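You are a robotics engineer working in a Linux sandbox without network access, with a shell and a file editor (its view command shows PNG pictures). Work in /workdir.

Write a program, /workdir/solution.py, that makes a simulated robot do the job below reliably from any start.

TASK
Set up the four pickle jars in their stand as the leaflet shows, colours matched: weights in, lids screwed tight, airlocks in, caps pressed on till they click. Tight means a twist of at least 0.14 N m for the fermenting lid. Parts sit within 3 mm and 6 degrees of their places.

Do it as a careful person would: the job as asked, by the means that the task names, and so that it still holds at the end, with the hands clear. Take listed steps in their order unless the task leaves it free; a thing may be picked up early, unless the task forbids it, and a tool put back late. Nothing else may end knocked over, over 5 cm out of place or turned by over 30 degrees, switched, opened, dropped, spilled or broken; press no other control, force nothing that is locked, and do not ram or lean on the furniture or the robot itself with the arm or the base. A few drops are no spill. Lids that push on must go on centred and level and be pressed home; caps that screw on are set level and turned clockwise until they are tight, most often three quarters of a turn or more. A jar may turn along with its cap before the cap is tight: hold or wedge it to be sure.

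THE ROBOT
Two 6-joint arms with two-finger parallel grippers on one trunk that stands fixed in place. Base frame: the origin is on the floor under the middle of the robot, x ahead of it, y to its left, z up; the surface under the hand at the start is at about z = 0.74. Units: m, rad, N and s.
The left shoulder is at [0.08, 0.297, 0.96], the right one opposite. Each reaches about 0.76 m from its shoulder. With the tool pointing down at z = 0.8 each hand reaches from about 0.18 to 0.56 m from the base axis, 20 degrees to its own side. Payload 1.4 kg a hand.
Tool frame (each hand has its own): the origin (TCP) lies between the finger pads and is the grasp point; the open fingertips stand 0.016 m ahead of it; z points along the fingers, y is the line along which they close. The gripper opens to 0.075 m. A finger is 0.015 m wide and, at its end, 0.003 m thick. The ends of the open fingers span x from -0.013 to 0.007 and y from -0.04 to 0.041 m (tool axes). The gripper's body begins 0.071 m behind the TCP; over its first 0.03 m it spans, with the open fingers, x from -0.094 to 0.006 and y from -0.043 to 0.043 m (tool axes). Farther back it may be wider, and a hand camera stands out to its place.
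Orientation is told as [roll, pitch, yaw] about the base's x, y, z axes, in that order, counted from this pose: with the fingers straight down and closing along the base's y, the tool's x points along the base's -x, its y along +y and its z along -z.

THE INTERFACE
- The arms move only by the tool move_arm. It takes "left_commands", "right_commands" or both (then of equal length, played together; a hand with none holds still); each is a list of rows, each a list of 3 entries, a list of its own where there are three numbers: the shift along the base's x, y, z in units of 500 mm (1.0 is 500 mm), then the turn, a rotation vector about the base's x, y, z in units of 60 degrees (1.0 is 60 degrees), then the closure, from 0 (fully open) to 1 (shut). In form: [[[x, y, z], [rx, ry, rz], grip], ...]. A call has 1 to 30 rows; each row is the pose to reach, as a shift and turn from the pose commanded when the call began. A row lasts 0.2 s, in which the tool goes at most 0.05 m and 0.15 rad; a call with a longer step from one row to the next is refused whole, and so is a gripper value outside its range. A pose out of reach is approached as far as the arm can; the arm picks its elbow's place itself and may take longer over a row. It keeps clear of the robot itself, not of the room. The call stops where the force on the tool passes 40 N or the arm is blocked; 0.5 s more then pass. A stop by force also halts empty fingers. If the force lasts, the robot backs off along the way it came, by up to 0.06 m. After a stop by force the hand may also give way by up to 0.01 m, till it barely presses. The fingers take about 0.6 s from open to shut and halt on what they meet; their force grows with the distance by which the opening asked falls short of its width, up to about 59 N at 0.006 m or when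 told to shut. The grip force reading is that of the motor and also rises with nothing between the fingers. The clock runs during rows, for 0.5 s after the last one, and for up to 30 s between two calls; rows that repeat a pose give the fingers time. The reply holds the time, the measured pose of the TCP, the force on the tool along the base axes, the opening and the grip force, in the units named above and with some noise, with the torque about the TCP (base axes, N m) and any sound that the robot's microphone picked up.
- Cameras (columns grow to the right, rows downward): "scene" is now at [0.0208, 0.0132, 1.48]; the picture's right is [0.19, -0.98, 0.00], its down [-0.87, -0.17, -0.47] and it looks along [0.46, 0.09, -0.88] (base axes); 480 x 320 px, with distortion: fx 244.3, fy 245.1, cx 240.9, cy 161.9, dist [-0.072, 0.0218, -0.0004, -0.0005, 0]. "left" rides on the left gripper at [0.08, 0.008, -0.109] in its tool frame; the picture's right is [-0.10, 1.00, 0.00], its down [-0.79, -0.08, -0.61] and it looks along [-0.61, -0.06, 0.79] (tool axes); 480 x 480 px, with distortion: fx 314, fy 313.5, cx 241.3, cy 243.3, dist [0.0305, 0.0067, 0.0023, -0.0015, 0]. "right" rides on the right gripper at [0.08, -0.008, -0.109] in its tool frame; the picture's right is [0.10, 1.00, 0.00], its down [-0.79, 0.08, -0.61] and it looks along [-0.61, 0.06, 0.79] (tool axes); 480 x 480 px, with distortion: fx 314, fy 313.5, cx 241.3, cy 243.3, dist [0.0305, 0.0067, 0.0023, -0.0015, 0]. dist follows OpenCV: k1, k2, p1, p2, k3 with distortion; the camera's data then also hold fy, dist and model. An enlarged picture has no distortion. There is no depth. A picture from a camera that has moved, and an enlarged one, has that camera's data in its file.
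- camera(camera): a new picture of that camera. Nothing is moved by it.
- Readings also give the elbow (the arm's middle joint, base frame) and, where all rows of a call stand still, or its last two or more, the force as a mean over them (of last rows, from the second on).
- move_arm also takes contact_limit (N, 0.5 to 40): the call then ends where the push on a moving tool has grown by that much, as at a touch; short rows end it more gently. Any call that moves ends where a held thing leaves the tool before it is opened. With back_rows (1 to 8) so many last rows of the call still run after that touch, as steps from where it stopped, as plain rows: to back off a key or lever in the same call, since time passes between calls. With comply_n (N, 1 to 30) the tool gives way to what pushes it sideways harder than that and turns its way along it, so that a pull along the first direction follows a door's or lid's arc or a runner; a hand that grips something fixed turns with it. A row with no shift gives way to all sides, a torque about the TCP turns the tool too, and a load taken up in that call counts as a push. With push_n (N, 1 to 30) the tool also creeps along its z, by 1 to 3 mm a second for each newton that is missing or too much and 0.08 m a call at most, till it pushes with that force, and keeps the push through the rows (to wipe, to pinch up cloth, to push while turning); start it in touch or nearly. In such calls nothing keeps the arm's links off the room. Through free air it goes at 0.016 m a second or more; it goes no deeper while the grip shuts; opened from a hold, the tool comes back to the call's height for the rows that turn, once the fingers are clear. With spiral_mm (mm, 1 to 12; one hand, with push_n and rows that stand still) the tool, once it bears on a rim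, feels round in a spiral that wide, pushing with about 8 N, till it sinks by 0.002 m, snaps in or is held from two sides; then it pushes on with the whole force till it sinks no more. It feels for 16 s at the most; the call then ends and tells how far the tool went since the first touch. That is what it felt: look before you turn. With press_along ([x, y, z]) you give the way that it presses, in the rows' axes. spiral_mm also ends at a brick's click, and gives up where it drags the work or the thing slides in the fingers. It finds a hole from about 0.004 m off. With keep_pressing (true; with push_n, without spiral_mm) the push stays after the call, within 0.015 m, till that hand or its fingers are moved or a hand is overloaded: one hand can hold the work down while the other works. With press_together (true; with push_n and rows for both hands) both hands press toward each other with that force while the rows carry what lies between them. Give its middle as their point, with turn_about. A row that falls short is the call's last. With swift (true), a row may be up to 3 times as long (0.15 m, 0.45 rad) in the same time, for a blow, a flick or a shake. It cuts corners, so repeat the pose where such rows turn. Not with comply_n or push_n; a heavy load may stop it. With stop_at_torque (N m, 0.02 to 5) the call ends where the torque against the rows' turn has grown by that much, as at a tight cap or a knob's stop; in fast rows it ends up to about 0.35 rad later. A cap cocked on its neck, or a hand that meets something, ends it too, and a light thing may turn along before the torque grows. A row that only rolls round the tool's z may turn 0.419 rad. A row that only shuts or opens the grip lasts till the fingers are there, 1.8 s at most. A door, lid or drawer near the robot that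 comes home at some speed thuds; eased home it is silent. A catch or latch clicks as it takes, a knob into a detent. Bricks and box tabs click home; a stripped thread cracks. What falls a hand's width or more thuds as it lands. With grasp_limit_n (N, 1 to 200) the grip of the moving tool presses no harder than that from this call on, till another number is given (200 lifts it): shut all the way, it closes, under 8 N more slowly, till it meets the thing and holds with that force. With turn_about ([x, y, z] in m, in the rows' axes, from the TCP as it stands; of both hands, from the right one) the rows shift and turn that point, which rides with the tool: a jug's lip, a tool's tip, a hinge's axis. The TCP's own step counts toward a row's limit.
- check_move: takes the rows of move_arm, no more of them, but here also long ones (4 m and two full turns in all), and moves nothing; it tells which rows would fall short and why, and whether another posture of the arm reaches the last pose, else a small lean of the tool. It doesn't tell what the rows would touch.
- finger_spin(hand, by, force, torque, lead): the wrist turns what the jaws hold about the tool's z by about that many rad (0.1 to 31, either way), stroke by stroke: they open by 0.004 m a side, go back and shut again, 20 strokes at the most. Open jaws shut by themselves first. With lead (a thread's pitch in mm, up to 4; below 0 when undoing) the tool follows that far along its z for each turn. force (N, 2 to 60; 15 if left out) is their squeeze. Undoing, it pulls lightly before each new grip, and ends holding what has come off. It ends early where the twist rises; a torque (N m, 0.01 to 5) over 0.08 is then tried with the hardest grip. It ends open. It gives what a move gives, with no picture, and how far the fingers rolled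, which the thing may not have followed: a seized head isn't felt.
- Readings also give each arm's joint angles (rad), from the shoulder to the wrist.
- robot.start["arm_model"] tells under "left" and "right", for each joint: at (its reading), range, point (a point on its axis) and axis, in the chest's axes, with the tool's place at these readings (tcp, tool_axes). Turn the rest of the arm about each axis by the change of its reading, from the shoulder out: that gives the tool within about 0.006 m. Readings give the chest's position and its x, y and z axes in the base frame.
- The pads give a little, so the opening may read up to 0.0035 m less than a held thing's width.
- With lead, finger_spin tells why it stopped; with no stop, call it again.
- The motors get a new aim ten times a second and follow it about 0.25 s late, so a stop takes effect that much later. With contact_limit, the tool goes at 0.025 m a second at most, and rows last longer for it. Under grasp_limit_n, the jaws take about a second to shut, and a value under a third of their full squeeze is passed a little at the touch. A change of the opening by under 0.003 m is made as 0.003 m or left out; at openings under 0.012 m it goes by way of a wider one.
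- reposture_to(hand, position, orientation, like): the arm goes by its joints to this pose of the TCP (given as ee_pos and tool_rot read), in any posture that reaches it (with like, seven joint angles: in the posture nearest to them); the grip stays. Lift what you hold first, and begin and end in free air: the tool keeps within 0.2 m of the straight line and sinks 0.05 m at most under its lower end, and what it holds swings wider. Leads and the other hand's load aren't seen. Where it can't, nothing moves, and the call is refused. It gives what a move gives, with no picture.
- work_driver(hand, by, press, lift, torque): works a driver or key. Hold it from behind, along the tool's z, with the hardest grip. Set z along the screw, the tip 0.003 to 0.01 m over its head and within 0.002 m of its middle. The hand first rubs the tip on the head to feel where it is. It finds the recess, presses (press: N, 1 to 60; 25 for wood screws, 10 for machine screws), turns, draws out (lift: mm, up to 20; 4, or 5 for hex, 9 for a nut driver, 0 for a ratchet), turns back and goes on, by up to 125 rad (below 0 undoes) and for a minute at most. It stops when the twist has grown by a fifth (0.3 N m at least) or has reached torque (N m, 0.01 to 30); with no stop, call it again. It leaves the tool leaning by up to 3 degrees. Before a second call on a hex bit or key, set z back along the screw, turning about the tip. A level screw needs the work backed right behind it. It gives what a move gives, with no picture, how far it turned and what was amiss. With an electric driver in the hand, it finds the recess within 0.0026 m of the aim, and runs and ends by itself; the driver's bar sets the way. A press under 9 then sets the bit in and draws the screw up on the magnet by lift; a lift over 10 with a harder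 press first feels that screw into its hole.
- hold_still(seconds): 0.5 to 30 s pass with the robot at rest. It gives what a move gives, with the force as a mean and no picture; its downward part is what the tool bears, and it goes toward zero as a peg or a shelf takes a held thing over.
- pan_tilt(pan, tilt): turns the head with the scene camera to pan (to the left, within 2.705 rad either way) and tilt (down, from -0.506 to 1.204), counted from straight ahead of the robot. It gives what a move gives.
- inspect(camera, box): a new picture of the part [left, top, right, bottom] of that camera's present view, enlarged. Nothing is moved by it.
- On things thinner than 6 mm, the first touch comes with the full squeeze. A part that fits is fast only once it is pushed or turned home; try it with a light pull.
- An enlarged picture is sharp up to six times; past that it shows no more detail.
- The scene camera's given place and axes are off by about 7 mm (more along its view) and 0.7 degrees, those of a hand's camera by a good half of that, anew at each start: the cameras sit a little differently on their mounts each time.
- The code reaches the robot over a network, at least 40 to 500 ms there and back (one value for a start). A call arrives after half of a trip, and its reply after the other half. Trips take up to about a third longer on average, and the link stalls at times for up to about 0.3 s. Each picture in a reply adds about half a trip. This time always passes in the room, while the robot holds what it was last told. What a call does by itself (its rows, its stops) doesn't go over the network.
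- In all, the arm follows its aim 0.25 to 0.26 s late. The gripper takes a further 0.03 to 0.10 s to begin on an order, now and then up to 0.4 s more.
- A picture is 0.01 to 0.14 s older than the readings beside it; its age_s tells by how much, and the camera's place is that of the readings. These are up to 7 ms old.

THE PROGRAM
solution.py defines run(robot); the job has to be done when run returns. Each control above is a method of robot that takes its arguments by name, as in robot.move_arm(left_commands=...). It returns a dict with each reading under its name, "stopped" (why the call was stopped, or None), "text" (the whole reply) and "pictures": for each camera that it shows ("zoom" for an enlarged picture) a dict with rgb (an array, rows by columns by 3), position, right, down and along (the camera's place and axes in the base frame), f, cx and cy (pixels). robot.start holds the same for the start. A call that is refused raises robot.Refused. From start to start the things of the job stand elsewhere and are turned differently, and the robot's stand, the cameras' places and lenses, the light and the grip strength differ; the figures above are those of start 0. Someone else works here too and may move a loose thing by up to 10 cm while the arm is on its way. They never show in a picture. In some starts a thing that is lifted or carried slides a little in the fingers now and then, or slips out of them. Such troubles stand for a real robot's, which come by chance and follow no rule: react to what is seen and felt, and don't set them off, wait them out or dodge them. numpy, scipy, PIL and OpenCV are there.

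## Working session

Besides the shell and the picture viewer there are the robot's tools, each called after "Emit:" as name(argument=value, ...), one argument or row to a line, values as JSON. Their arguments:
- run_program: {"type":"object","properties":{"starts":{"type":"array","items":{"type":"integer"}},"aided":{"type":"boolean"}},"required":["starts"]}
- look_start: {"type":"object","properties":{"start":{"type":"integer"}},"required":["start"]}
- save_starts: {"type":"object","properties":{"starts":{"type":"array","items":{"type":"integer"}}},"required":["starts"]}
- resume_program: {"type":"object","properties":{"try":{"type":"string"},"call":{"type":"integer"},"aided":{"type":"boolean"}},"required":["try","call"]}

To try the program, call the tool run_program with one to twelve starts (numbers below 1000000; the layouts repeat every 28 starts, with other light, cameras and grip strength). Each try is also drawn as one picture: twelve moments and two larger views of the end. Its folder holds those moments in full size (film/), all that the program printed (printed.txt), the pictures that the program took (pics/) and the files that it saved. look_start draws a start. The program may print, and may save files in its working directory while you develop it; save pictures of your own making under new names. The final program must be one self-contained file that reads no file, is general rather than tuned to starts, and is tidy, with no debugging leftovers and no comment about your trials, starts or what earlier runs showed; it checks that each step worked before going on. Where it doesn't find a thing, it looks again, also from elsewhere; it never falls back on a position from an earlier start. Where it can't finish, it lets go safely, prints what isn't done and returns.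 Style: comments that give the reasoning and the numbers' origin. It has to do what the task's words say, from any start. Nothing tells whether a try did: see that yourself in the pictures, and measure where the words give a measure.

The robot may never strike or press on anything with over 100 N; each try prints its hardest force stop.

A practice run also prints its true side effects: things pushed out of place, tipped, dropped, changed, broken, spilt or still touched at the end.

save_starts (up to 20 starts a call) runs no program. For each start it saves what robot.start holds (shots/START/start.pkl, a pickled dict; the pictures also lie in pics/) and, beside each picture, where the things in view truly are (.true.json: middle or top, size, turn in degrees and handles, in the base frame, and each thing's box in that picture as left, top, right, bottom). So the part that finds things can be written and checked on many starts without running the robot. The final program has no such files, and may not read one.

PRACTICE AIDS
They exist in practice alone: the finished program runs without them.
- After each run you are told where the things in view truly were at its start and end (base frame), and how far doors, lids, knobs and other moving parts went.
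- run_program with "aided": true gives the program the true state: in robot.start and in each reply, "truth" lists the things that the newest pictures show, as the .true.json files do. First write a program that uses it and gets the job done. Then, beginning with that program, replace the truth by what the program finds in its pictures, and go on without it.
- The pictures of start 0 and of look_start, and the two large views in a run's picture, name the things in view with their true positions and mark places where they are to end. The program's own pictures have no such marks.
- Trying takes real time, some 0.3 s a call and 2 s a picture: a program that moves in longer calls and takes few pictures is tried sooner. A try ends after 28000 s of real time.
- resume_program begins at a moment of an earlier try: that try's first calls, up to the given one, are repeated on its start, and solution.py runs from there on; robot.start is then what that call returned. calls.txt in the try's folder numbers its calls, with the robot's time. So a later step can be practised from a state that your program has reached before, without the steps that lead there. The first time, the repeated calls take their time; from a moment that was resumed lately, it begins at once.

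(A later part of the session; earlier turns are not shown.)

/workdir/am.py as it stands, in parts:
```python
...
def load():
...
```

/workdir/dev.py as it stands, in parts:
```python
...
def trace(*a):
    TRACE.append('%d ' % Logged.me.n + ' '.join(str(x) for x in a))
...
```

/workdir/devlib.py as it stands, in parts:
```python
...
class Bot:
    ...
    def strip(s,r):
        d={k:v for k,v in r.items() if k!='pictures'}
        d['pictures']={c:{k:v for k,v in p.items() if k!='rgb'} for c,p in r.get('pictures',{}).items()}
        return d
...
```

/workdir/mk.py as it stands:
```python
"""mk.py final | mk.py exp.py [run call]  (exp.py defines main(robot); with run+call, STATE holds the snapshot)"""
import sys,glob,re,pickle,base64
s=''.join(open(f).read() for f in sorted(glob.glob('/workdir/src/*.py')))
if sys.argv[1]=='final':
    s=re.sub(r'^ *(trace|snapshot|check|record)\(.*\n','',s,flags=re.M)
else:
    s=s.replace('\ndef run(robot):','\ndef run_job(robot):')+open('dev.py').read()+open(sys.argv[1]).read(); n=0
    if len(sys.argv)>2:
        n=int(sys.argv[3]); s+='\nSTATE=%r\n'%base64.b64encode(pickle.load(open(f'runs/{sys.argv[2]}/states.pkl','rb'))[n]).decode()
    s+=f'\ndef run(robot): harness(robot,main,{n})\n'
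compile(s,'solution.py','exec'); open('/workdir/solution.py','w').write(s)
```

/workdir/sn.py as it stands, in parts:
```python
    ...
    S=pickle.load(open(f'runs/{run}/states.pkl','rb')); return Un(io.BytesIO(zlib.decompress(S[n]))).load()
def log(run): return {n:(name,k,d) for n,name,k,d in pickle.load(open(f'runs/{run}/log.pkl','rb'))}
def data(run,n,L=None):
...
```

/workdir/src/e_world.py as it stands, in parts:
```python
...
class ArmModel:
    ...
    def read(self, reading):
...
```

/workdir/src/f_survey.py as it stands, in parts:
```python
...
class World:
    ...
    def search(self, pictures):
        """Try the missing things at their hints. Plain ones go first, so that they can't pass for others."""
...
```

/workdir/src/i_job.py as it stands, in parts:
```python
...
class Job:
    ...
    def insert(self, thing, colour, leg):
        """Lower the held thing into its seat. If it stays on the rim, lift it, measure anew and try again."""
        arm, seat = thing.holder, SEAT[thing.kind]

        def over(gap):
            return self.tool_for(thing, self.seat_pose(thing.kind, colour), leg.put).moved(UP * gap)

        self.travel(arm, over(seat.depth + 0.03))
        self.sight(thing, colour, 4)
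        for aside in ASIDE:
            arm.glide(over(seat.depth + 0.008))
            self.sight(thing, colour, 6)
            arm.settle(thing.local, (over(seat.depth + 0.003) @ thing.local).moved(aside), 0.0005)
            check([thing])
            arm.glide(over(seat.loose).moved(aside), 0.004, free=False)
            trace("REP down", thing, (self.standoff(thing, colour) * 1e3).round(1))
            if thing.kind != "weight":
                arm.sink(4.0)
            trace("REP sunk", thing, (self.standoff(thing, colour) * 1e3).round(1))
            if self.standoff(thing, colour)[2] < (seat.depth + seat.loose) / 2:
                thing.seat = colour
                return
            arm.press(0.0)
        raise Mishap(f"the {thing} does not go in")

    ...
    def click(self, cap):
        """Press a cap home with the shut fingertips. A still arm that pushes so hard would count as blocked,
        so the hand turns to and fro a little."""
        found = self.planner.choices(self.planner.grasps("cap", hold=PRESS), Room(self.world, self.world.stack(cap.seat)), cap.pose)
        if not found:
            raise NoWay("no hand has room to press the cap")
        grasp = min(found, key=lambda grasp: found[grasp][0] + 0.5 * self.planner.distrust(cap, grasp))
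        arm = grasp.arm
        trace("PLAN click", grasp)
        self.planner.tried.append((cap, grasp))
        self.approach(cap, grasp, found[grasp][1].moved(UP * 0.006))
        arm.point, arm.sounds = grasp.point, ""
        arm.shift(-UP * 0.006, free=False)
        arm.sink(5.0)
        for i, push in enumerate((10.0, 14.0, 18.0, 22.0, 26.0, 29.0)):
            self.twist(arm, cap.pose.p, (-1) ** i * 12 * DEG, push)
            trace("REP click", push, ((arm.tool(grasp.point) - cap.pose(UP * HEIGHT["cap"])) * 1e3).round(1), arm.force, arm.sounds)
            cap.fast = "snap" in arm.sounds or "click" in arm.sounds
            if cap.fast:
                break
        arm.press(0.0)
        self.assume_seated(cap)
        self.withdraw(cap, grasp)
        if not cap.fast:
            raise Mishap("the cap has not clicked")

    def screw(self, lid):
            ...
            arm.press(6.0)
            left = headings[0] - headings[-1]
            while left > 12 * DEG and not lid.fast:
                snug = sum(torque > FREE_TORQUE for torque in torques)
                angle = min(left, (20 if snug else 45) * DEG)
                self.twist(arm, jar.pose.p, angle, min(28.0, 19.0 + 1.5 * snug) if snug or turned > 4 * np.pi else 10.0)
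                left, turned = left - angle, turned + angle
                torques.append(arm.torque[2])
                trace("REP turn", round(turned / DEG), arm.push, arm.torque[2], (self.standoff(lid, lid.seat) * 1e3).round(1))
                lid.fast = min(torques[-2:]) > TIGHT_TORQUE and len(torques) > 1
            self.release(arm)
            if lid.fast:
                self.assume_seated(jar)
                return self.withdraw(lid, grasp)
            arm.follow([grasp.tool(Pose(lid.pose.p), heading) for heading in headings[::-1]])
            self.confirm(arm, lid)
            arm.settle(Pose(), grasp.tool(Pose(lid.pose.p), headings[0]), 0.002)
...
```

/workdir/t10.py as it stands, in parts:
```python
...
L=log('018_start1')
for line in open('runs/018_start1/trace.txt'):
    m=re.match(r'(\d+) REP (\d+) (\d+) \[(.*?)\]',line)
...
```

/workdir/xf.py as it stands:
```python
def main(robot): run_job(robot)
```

```bash
cd /workdir && cat > ev.py <<'E'
"""ev.py RUNPREFIX: one summary per start"""
import sys,glob,re,pickle,numpy as np
for d in sorted((p for a in sys.argv[1:] for p in glob.glob(f'runs/{a}*')),key=lambda p:(p[5:8],int(p.split('start')[1]))):
    try: T=open(d+'/trace.txt').read().split('\n')
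    except Exception: print(d,'no trace'); continue
    L=pickle.load(open(d+'/log.pkl','rb')); last={}
    W=[]
    for n,name,k,r in L:
        t=r.get('truth') or []
        js=[x for x in t if x['name'].endswith('jar') and x['centre'][2]>0.795]
        for w in t:
            if w['name'].endswith('weight') and abs(w['centre'][2]-0.832)<0.003:
                for j in js:
                    o=np.hypot(*(np.array(w['centre'])-j['centre'])[:2])
                    if o<0.01: last[j['name']]=round(o*1e3,1)
    turns=[l.split() for l in T if 'REP turn' in l]; ends=[]
    for i,t in enumerate(turns):
        if i+1==len(turns) or int(turns[i+1][3])<int(t[3]): ends.append(f'{t[3]}/{float(t[4]):.0f}/{t[5]}')
    clicks=[l.split()[3][:2] for l in T if 'REP click' in l and l.rstrip().endswith('snap')]
    downs=len([l for l in T if 'REP down' in l]); carr=len([l for l in T if re.search(r'PLAN .* (True|False)$',l)])
    pr=[l for l in open(d+'/printed.txt').read().split('\n') if l.strip()]
    print(d[5:],len(L),'calls; carries',carr,'downs',downs,'w',list(map(float,last.values())),'lids',' '.join(ends),'caps',clicks,'|',pr[-1][:150] if pr else '')
    for l in T:
        if 'MISHAP' in l or 'Error' in l or (re.search('LOST|missing',l) and not l.endswith('[]')): print('    ',re.sub(r'array|the commanded.*| +(?= )','',l)[:170])
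E
python3 mk.py xf.py
```

```text
(no output)
```

Emit:
run_program(
  starts=[0,4,8,9,21,23],
  aided=true,
)

```text
start 0: the program ran to its end; ended at 1396 s after 921 calls; force stops 0; side effects: none; picture: runs/020_start0/film.png
truly, at the start (base frame, m): pickle stand middle [0.457, 0.097, 0.753], turned -93.0 degrees; fermenting cabbage jar middle [0.578, 0.101, 0.787], turned 97.0 degrees; pickling weight middle [0.427, 0.581, 0.751], turned -12.0 degrees; airlock middle [0.634, 0.442, 0.777], turned -34.0 degrees; fermenting radish jar middle [0.466, 0.429, 0.787], turned 147.0 degrees; pickling weight middle [0.3, 0.497, 0.751], turned -15.0 degrees; airlock middle [0.293, 0.286, 0.777], turned 55.0 degrees; fermenting carrot jar middle [0.37, -0.168, 0.787], turned -26.0 degrees; pickling weight middle [0.471, 0.353, 0.751], turned 93.0 degrees; airlock middle [0.608, 0.209, 0.777], turned -47.0 degrees; fermenting beetroot jar middle [0.622, 0.617, 0.787], turned 7.0 degrees; pickling weight middle [0.304, 0.39, 0.751], turned 87.0 degrees; airlock middle [0.484, 0.505, 0.777], turned 123.0 degrees; fermenting lid middle [0.324, 0.081, 0.753], turned -102.0 degrees; airlock cap middle [0.254, -0.192, 0.746], turned -57.0 degrees; fermenting lid middle [0.589, -0.058, 0.753], turned 152.0 degrees
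truly, at the end (base frame, m): pickle stand middle [0.457, 0.097, 0.753], turned -93.0 degrees; fermenting cabbage jar middle [0.47, 0.232, 0.798], turned 67.0 degrees; pickling weight middle [0.456, -0.038, 0.832], turned -119.0 degrees; airlock middle [0.459, 0.052, 0.884], turned -77.0 degrees; fermenting radish jar middle [0.465, 0.143, 0.798], turned 60.0 degrees; pickling weight middle [0.464, 0.144, 0.832], turned -108.0 degrees; airlock middle [0.47, 0.232, 0.884], turned 50.0 degrees; fermenting carrot jar middle [0.459, 0.052, 0.798], turned -148.0 degrees; pickling weight middle [0.461, 0.053, 0.832], turned -99.0 degrees; airlock middle [0.454, -0.038, 0.884], turned -47.0 degrees; fermenting beetroot jar middle [0.454, -0.038, 0.798], turned -121.0 degrees; pickling weight middle [0.468, 0.233, 0.832], turned 16.0 degrees; airlock middle [0.465, 0.143, 0.884], turned 79.0 degrees; fermenting lid middle [0.47, 0.232, 0.846], turned 153.0 degrees; airlock cap middle [0.47, 0.232, 0.919], turned 6.0 degrees; fermenting lid middle [0.465, 0.143, 0.846], turned 48.0 degrees
the purple lid is not where it should be; looking again
not done: []

start 4: the program ran to its end; ended at 1450 s after 890 calls; force stops 0; side effects: none; picture: runs/020_start4/film.png
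truly, at the start (base frame, m): pickle stand middle [0.488, 0.044, 0.753], turned -100.0 degrees; fermenting cabbage jar middle [0.55, -0.207, 0.787], turned 72.0 degrees; pickling weight middle [0.339, 0.252, 0.751], turned 116.0 degrees; airlock middle [0.535, 0.298, 0.777], turned 137.0 degrees; fermenting radish jar middle [0.536, 0.391, 0.787], turned 32.0 degrees; pickling weight middle [0.401, 0.467, 0.751], turned -176.0 degrees; airlock middle [0.799, 0.426, 0.777], turned -117.0 degrees; fermenting carrot jar middle [0.568, -0.36, 0.787], turned 18.0 degrees; pickling weight middle [0.526, 0.585, 0.751], turned 122.0 degrees; airlock middle [0.631, 0.216, 0.777], turned 120.0 degrees; fermenting beetroot jar middle [0.721, 0.29, 0.787], turned 44.0 degrees; pickling weight middle [0.41, 0.362, 0.751], turned -51.0 degrees; airlock middle [0.364, 0.544, 0.777], turned 149.0 degrees; fermenting lid middle [0.642, -0.046, 0.753], turned 158.0 degrees; airlock cap middle [0.646, -0.237, 0.746], turned 28.0 degrees; fermenting lid middle [0.343, -0.149, 0.753], turned 161.0 degrees
truly, at the end (base frame, m): pickle stand middle [0.49, 0.043, 0.753], turned -99.0 degrees; fermenting cabbage jar middle [0.518, 0.176, 0.798], turned 92.0 degrees; pickling weight middle [0.516, 0.177, 0.832], turned 81.0 degrees; airlock middle [0.518, 0.176, 0.884], turned 121.0 degrees; fermenting radish jar middle [0.502, 0.087, 0.798], turned -79.0 degrees; pickling weight middle [0.488, 0.0, 0.832], turned 45.0 degrees; airlock middle [0.799, 0.426, 0.777], turned -117.0 degrees; fermenting carrot jar middle [0.488, -0.002, 0.798], turned -3.0 degrees; airlock middle [0.502, 0.087, 0.884], turned 119.0 degrees; fermenting beetroot jar middle [0.472, -0.092, 0.798], turned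 -57.0 degrees; pickling weight middle [0.502, 0.088, 0.832], turned -157.0 degrees; airlock middle [0.364, 0.544, 0.777], turned 149.0 degrees; fermenting lid middle [0.518, 0.176, 0.846], turned 30.0 degrees; airlock cap middle [0.646, -0.237, 0.746], turned 28.0 degrees; fermenting lid middle [0.502, 0.087, 0.846], turned 7.0 degrees; airlock cap middle [0.502, 0.087, 0.919], turned -17.0 degrees
the airlock is not where it was; looking again
the purple jar does not go in; looking again
no airlock is found that can be brought to its place; looking again
no airlock is found that can be brought to its place; looking again
no airlock is found that can be brought to its place; looking again
no airlock is found that can be brought to its place; looking again
no airlock is found that can be brought to its place; looking again
not done: ['yellow airlock', 'purple airlock', 'yellow cap', 'purple cap']

start 8: the program ran to its end; ended at 1248 s after 839 calls; force stops 0; side effects: none; picture: runs/020_start8/film.png
truly, at the start (base frame, m): pickle stand middle [0.519, 0.04, 0.753], turned -90.0 degrees; fermenting cabbage jar middle [0.362, 0.023, 0.787], turned -178.0 degrees; pickling weight middle [0.331, 0.498, 0.751], turned -177.0 degrees; airlock middle [0.616, 0.504, 0.777], turned 95.0 degrees; fermenting radish jar middle [0.424, 0.355, 0.787], turned 6.0 degrees; pickling weight middle [0.761, 0.345, 0.751], turned 134.0 degrees; airlock middle [0.643, 0.21, 0.777], turned -100.0 degrees; fermenting carrot jar middle [0.628, 0.003, 0.787], turned -122.0 degrees; pickling weight middle [0.433, 0.469, 0.751], turned 173.0 degrees; airlock middle [0.392, 0.265, 0.777], turned 87.0 degrees; fermenting beetroot jar middle [0.341, 0.369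, 0.787], turned -9.0 degrees; pickling weight middle [0.306, 0.287, 0.751], turned -57.0 degrees; airlock middle [0.556, 0.363, 0.777], turned -89.0 degrees; fermenting lid middle [0.653, 0.113, 0.753], turned 29.0 degrees; airlock cap middle [0.407, -0.34, 0.746], turned 63.0 degrees; fermenting lid middle [0.321, -0.112, 0.753], turned -116.0 degrees
truly, at the end (base frame, m): pickle stand middle [0.519, 0.04, 0.753], turned -90.0 degrees; fermenting cabbage jar middle [0.525, 0.175, 0.798], turned 170.0 degrees; pickling weight middle [0.524, 0.175, 0.832], turned 91.0 degrees; airlock middle [0.523, -0.006, 0.884], turned 43.0 degrees; fermenting radish jar middle [0.524, 0.085, 0.798], turned -150.0 degrees; pickling weight middle [0.761, 0.345, 0.751], turned 134.0 degrees; airlock middle [0.643, 0.21, 0.777], turned -100.0 degrees; fermenting carrot jar middle [0.524, -0.006, 0.798], turned -114.0 degrees; pickling weight middle [0.523, 0.087, 0.832], turned 32.0 degrees; airlock middle [0.525, 0.175, 0.884], turned 78.0 degrees; fermenting beetroot jar middle [0.523, -0.095, 0.798], turned -79.0 degrees; pickling weight middle [0.522, -0.005, 0.832], turned -83.0 degrees; airlock middle [0.524, 0.085, 0.884], turned -120.0 degrees; fermenting lid middle [0.525, 0.175, 0.846], turned -127.0 degrees; airlock cap middle [0.523, -0.006, 0.919], turned 101.0 degrees; fermenting lid middle [0.524, 0.085, 0.846], turned 81.0 degrees
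no weight is found that can be brought to its place; looking again
no weight is found that can be brought to its place; looking again
no weight is found that can be brought to its place; looking again
no weight is found that can be brought to its place; looking again
no weight is found that can be brought to its place; looking again
the airlock is not where it was; looking again
the cap is not where it should be; looking again
not done: ['purple weight', 'purple lid', 'purple airlock', 'purple cap']

start 9: the program ran to its end; ended at 1413 s after 938 calls; force stops 0; side effects: none; picture: runs/020_start9/film.png
truly, at the start (base frame, m): pickle stand middle [0.542, -0.094, 0.753], turned 89.0 degrees; fermenting cabbage jar middle [0.561, -0.398, 0.787], turned 147.0 degrees; pickling weight middle [0.419, 0.422, 0.751], turned -83.0 degrees; airlock middle [0.719, 0.19, 0.777], turned 156.0 degrees; fermenting radish jar middle [0.256, -0.031, 0.787], turned -107.0 degrees; pickling weight middle [0.338, 0.255, 0.751], turned -90.0 degrees; airlock middle [0.426, 0.226, 0.777], turned 114.0 degrees; fermenting carrot jar middle [0.665, -0.541, 0.787], turned 174.0 degrees; pickling weight middle [0.258, 0.125, 0.751], turned -111.0 degrees; airlock middle [0.661, 0.343, 0.777], turned 37.0 degrees; fermenting beetroot jar middle [0.259, 0.236, 0.787], turned 175.0 degrees; pickling weight middle [0.353, 0.344, 0.751], turned -100.0 degrees; airlock middle [0.314, 0.043, 0.777], turned -7.0 degrees; fermenting lid middle [0.415, -0.032, 0.753], turned -145.0 degrees; airlock cap middle [0.35, -0.139, 0.746], turned -137.0 degrees; fermenting lid middle [0.384, -0.527, 0.753], turned -57.0 degrees
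truly, at the end (base frame, m): pickle stand middle [0.542, -0.094, 0.753], turned 89.0 degrees; fermenting cabbage jar middle [0.532, -0.229, 0.798], turned 133.0 degrees; pickling weight middle [0.541, 0.041, 0.832], turned 36.0 degrees; airlock middle [0.539, 0.042, 0.884], turned 136.0 degrees; fermenting radish jar middle [0.536, -0.139, 0.798], turned -174.0 degrees; pickling weight middle [0.534, -0.139, 0.832], turned 163.0 degrees; airlock middle [0.536, -0.139, 0.884], turned 75.0 degrees; fermenting carrot jar middle [0.537, -0.048, 0.798], turned -106.0 degrees; pickling weight middle [0.533, -0.231, 0.832], turned 141.0 degrees; airlock middle [0.661, 0.343, 0.777], turned 37.0 degrees; fermenting beetroot jar middle [0.539, 0.042, 0.798], turned -116.0 degrees; pickling weight middle [0.536, -0.048, 0.832], turned -128.0 degrees; airlock middle [0.532, -0.229, 0.884], turned -52.0 degrees; fermenting lid middle [0.532, -0.229, 0.846], turned 77.0 degrees; airlock cap middle [0.539, 0.042, 0.919], turned -94.0 degrees; fermenting lid middle [0.536, -0.139, 0.846], turned -154.0 degrees
the stand is not where it was; looking again
the stand is not where it was; looking again
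the weight is not seen in the hand; looking again
the left arm was stopped: stopped in row 7 (left hand): the arm was blocked; the commanded pose is now the measured one; looking again
the right arm was stopped: stopped in row 7 (right hand): the arm was blocked; the commanded pose is now the measured one; looking again
the left arm was stopped: stopped in row 7 (left hand): the arm was blocked; the commanded pose is now the measured one; looking again
the yellow jar is not where it was; looking again
the left arm finds no free way; looking again
the left arm finds no free way; looking again
the left arm finds no free way; looking again
not done: ['yellow lid', 'yellow airlock', 'yellow cap']

start 21: the program ran to its end; ended at 1670 s after 1002 calls; force stops 0; side effects: none; picture: runs/020_start21/film.png
truly, at the start (base frame, m): pickle stand middle [0.478, -0.015, 0.753], turned -89.0 degrees; fermenting cabbage jar middle [0.339, -0.256, 0.787], turned -102.0 degrees; pickling weight middle [0.282, 0.386, 0.751], turned -6.0 degrees; airlock middle [0.486, 0.377, 0.777], turned -64.0 degrees; fermenting radish jar middle [0.596, 0.073, 0.787], turned 22.0 degrees; pickling weight middle [0.261, 0.161, 0.751], turned 127.0 degrees; airlock middle [0.67, 0.416, 0.777], turned -11.0 degrees; fermenting carrot jar middle [0.461, -0.498, 0.787], turned -93.0 degrees; pickling weight middle [0.368, 0.444, 0.751], turned -120.0 degrees; airlock middle [0.265, 0.06, 0.777], turned 154.0 degrees; fermenting beetroot jar middle [0.484, 0.252, 0.787], turned -179.0 degrees; pickling weight middle [0.348, 0.312, 0.751], turned 50.0 degrees; fermenting lid middle [0.599, -0.041, 0.753], turned -85.0 degrees; airlock cap middle [0.432, -0.27,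 0.746], turned 61.0 degrees; fermenting lid middle [0.307, -0.103, 0.753], turned -4.0 degrees; airlock cap middle [0.512, -0.383, 0.746], turned 4.0 degrees
truly, at the end (base frame, m): pickle stand middle [0.477, -0.015, 0.753], turned -89.0 degrees; fermenting cabbage jar middle [0.479, 0.12, 0.798], turned -97.0 degrees; pickling weight middle [0.483, -0.059, 0.832], turned 155.0 degrees; airlock middle [0.479, 0.12, 0.884], turned -99.0 degrees; fermenting radish jar middle [0.482, 0.03, 0.798], turned -60.0 degrees; pickling weight middle [0.484, -0.152, 0.832], turned 51.0 degrees; airlock middle [0.482, 0.03, 0.884], turned -54.0 degrees; fermenting carrot jar middle [0.484, -0.059, 0.798], turned -119.0 degrees; pickling weight middle [0.48, 0.031, 0.832], turned 124.0 degrees; airlock middle [0.485, -0.15, 0.884], turned 114.0 degrees; fermenting beetroot jar middle [0.485, -0.15, 0.798], turned 93.0 degrees; pickling weight middle [0.478, 0.121, 0.832], turned -4.0 degrees; airlock middle [0.484, -0.059, 0.884], turned 139.0 degrees; fermenting lid middle [0.479, 0.12, 0.846], turned -180.0 degrees; airlock cap middle [0.482, 0.03, 0.919], turned 107.0 degrees; fermenting lid middle [0.482, 0.03, 0.846], turned -142.0 degrees
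the yellow jar is not where it should be; looking again
not done: []

start 23: the program ran to its end; ended at 1638 s after 890 calls; force stops 0; side effects: none; picture: runs/020_start23/film.png
truly, at the start (base frame, m): pickle stand middle [0.52, -0.01, 0.753], turned -90.0 degrees; fermenting cabbage jar middle [0.635, 0.004, 0.787], turned 66.0 degrees; pickling weight middle [0.306, 0.049, 0.751], turned -61.0 degrees; airlock middle [0.58, 0.218, 0.755], turned -51.0 degrees; fermenting radish jar middle [0.418, 0.301, 0.787], turned 161.0 degrees; pickling weight middle [0.717, 0.382, 0.751], turned -42.0 degrees; airlock middle [0.44, 0.38, 0.777], turned -49.0 degrees; pickling weight middle [0.54, 0.462, 0.751], turned -78.0 degrees; airlock middle [0.64, 0.145, 0.777], turned 148.0 degrees; fermenting beetroot jar middle [0.513, 0.27, 0.787], turned -55.0 degrees; pickling weight middle [0.416, 0.149, 0.751], turned 125.0 degrees; airlock middle [0.341, 0.193, 0.777], turned -167.0 degrees; fermenting lid middle [0.403, 0.045, 0.753], turned -135.0 degrees; airlock cap middle [0.624, -0.21, 0.746], turned -27.0 degrees; fermenting lid middle [0.384, -0.194, 0.753], turned 145.0 degrees; airlock cap middle [0.566, -0.376, 0.746], turned -68.0 degrees
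truly, at the end (base frame, m): pickle stand middle [0.518, -0.01, 0.753], turned -90.0 degrees; fermenting cabbage jar middle [0.524, 0.125, 0.798], turned -39.0 degrees; pickling weight middle [0.523, -0.147, 0.832], turned -122.0 degrees; airlock middle [0.58, 0.218, 0.755], turned -51.0 degrees; fermenting radish jar middle [0.525, 0.036, 0.798], turned 12.0 degrees; airlock middle [0.524, 0.036, 0.884], turned -90.0 degrees; fermenting carrot jar middle [0.523, -0.055, 0.798], turned 61.0 degrees; pickling weight middle [0.523, 0.125, 0.832], turned 131.0 degrees; airlock middle [0.523, -0.055, 0.884], turned 142.0 degrees; fermenting beetroot jar middle [0.522, -0.145, 0.798], turned -74.0 degrees; pickling weight middle [0.524, 0.036, 0.832], turned 15.0 degrees; airlock middle [0.524, 0.125, 0.884], turned -166.0 degrees; fermenting lid middle [0.524, 0.125, 0.846], turned 8.0 degrees; airlock cap middle [0.624, -0.21, 0.746], turned -27.0 degrees; fermenting lid middle [0.525, 0.036, 0.846], turned -17.0 degrees; airlock cap middle [0.524, 0.125, 0.919], turned -16.0 degrees
no airlock is found that can be brought to its place; looking again
no airlock is found that can be brought to its place; looking again
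no airlock is found that can be brought to its place; looking again
no airlock is found that can be brought to its place; looking again
no airlock is found that can be brought to its place; looking again
not done: ['purple airlock', 'purple cap']
```

```bash
cd /workdir; cp -r src src_020; python3 ev.py 020 | grep -v "no .* is found"
```

```text
020_start0 922 calls; carries 21 downs 21 w [2.2, 1.4, 2.2, 2.0] lids 510/24/0.27 490/22/0.29 620/25/0.3 490/22/0.25 caps ['14', '14', '14', '14'] | not done: []
     362 MISHAP the purple lid is not where it should be
     370 LOST [('purple lid', ([ 0.2957, -0.0557, 0.74 ]), False)]
020_start4 891 calls; carries 18 downs 22 w [2.2, 1.0, 2.0, 0.0] lids 550/26/0.25 540/25/0.34 540/24/0.3 490/22/0.27 caps ['14', '18'] | not done: ['yellow airlock', 'purple airlock', 'yellow cap', 'purple cap']
     124 MISHAP the airlock is not where it was
     195 MISHAP the purple jar does not go in
020_start8 840 calls; carries 18 downs 17 w [1.0, 2.2, 2.2] lids 560/25/0.27 520/22/0.3 500/24/0.25 caps ['18', '22', '14'] | not done: ['purple weight', 'purple lid', 'purple airlock', 'purple cap']
     514 MISHAP the airlock is not where it was
     780 MISHAP the cap is not where it should be
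     788 LOST [('cap', ([0.5254, 0.1801, 0.9113]), False)]
020_start9 939 calls; carries 25 downs 17 w [2.2, 2.2, 1.0, 2.0] lids 530/25/0.32 490/22/0.3 450/10/0.16 80/22/0.27 caps ['18', '18', '18'] | not done: ['yellow lid', 'yellow airlock', 'yellow cap']
     49 MISHAP the stand is not where it was
     86 MISHAP the stand is not where it was
     259 MISHAP the weight is not seen in the hand
     532 MISHAP the left arm was stopped: stopped in row 7 (left hand): the arm was blocked; 
     561 MISHAP the right arm was stopped: stopped in row 7 (right hand): the arm was blocked; 
     590 MISHAP the left arm was stopped: stopped in row 7 (left hand): the arm was blocked; 
     644 MISHAP the yellow jar is not where it was
     652 MISHAP the left arm finds no free way
     658 MISHAP the left arm finds no free way
     664 MISHAP the left arm finds no free way
020_start21 1003 calls; carries 22 downs 25 w [1.4, 2.2, 2.2, 1.0] lids 525/25/0.32 490/22/0.32 570/28/0.33 490/22/0.31 caps ['14', '18', '22', '18'] | not done: []
     39 MISHAP the yellow jar is not where it should be
     46 LOST [('yellow jar', ([ 0.4612, -0.4865, 0.74 ]), False)]
020_start23 891 calls; carries 18 downs 18 w [2.2, 1.0, 1.0, 1.0] lids 490/22/0.31 600/26/0.33 565/22/0.26 520/22/0.34 caps ['22', '18', '18'] | not done: ['purple airlock', 'purple cap']
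```

View /workdir/runs/020_start0/film.png

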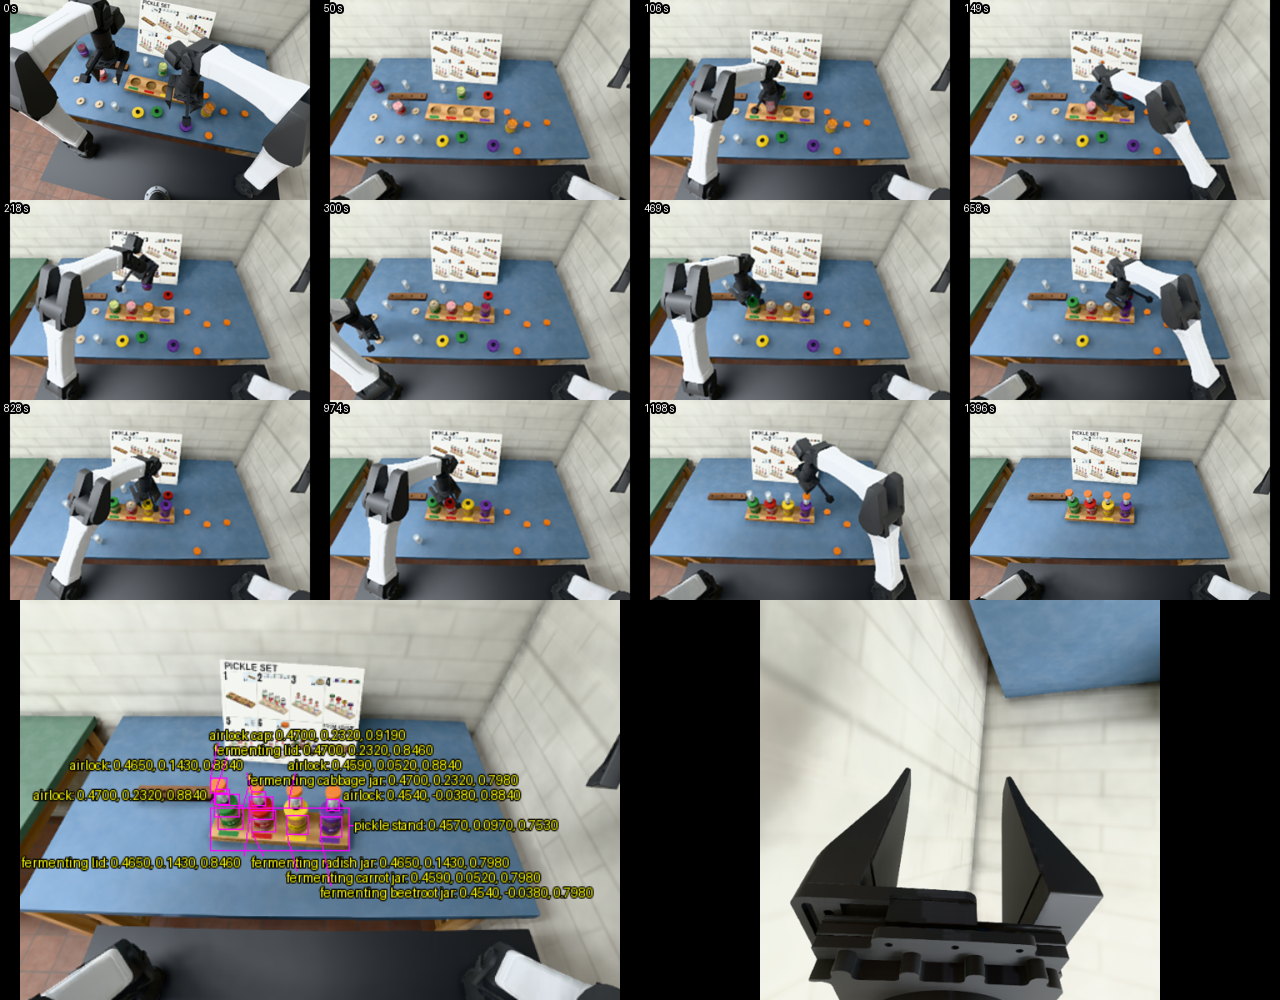

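```bash
cd /workdir; wc -l src/*.py; cat src/a_base.py
```

```text
    74 src/a_base.py
   155 src/b_shapes.py
   171 src/c_vision.py
   106 src/d_model.py
   282 src/e_world.py
   369 src/f_survey.py
   148 src/g_control.py
   269 src/h_plan.py
   444 src/i_job.py
  2018 total
import collections
import functools
import itertools

import cv2
import numpy as np
from scipy.spatial.transform import Rotation

TABLE_Z = 0.74
UP = np.array([0.0, 0.0, 1.0])
EYE = np.eye(3)
DEG = np.pi / 180
COLOURS = ("green", "red", "yellow", "purple")  # the stand's labels, in their order
TOOL_DOWN = np.diag([-1.0, 1.0, -1.0])  # the tool's axes at roll = pitch = yaw = 0


def rot(vector):
    return Rotation.from_rotvec(vector).as_matrix()


def rotvec(matrix):
    return Rotation.from_matrix(matrix).as_rotvec()


def norm(vector):
    return float(np.linalg.norm(vector))


def unit(vectors):
    return vectors / (np.linalg.norm(vectors, axis=-1, keepdims=True) + 1e-12)


def skew(v):
    return np.array([[0, -v[2], v[1]], [v[2], 0, -v[0]], [-v[1], v[0], 0.0]])


def swing(a, b):
    """The smallest turn (a rotation vector) that takes direction a to direction b."""
    axis = np.cross(a, b)
    return unit(axis) * np.arctan2(norm(axis), a @ b)


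class Pose:
    """A rigid frame: origin p and axes R (in columns)."""

    def __init__(self, p=(0, 0, 0), R=EYE):
        self.p, self.R = np.array(p, float), np.array(R, float)

    def __matmul__(self, other):
        return Pose(self.p + self.R @ other.p, self.R @ other.R)

    def __call__(self, points):
        return np.asarray(points) @ self.R.T + self.p

    @property
    def z(self):
        return self.R[:, 2]

    def inv(self):
        return Pose(-self.R.T @ self.p, self.R.T)

    def moved(self, shift, turn=None):
        """Shifted, and turned about its own origin; both in the outer frame's axes."""
        return Pose(self.p + shift, self.R if turn is None else rot(turn) @ self.R)

    def nudged(self, twist):
        return self.moved(twist[:3], twist[3:])

    def twist_to(self, other):
        return np.r_[other.p - self.p, rotvec(other.R @ self.R.T)]

    def turned_about(self, point, turn):
        R = rot(turn)
        return Pose(point + R @ (self.p - point), R @ self.R)
```

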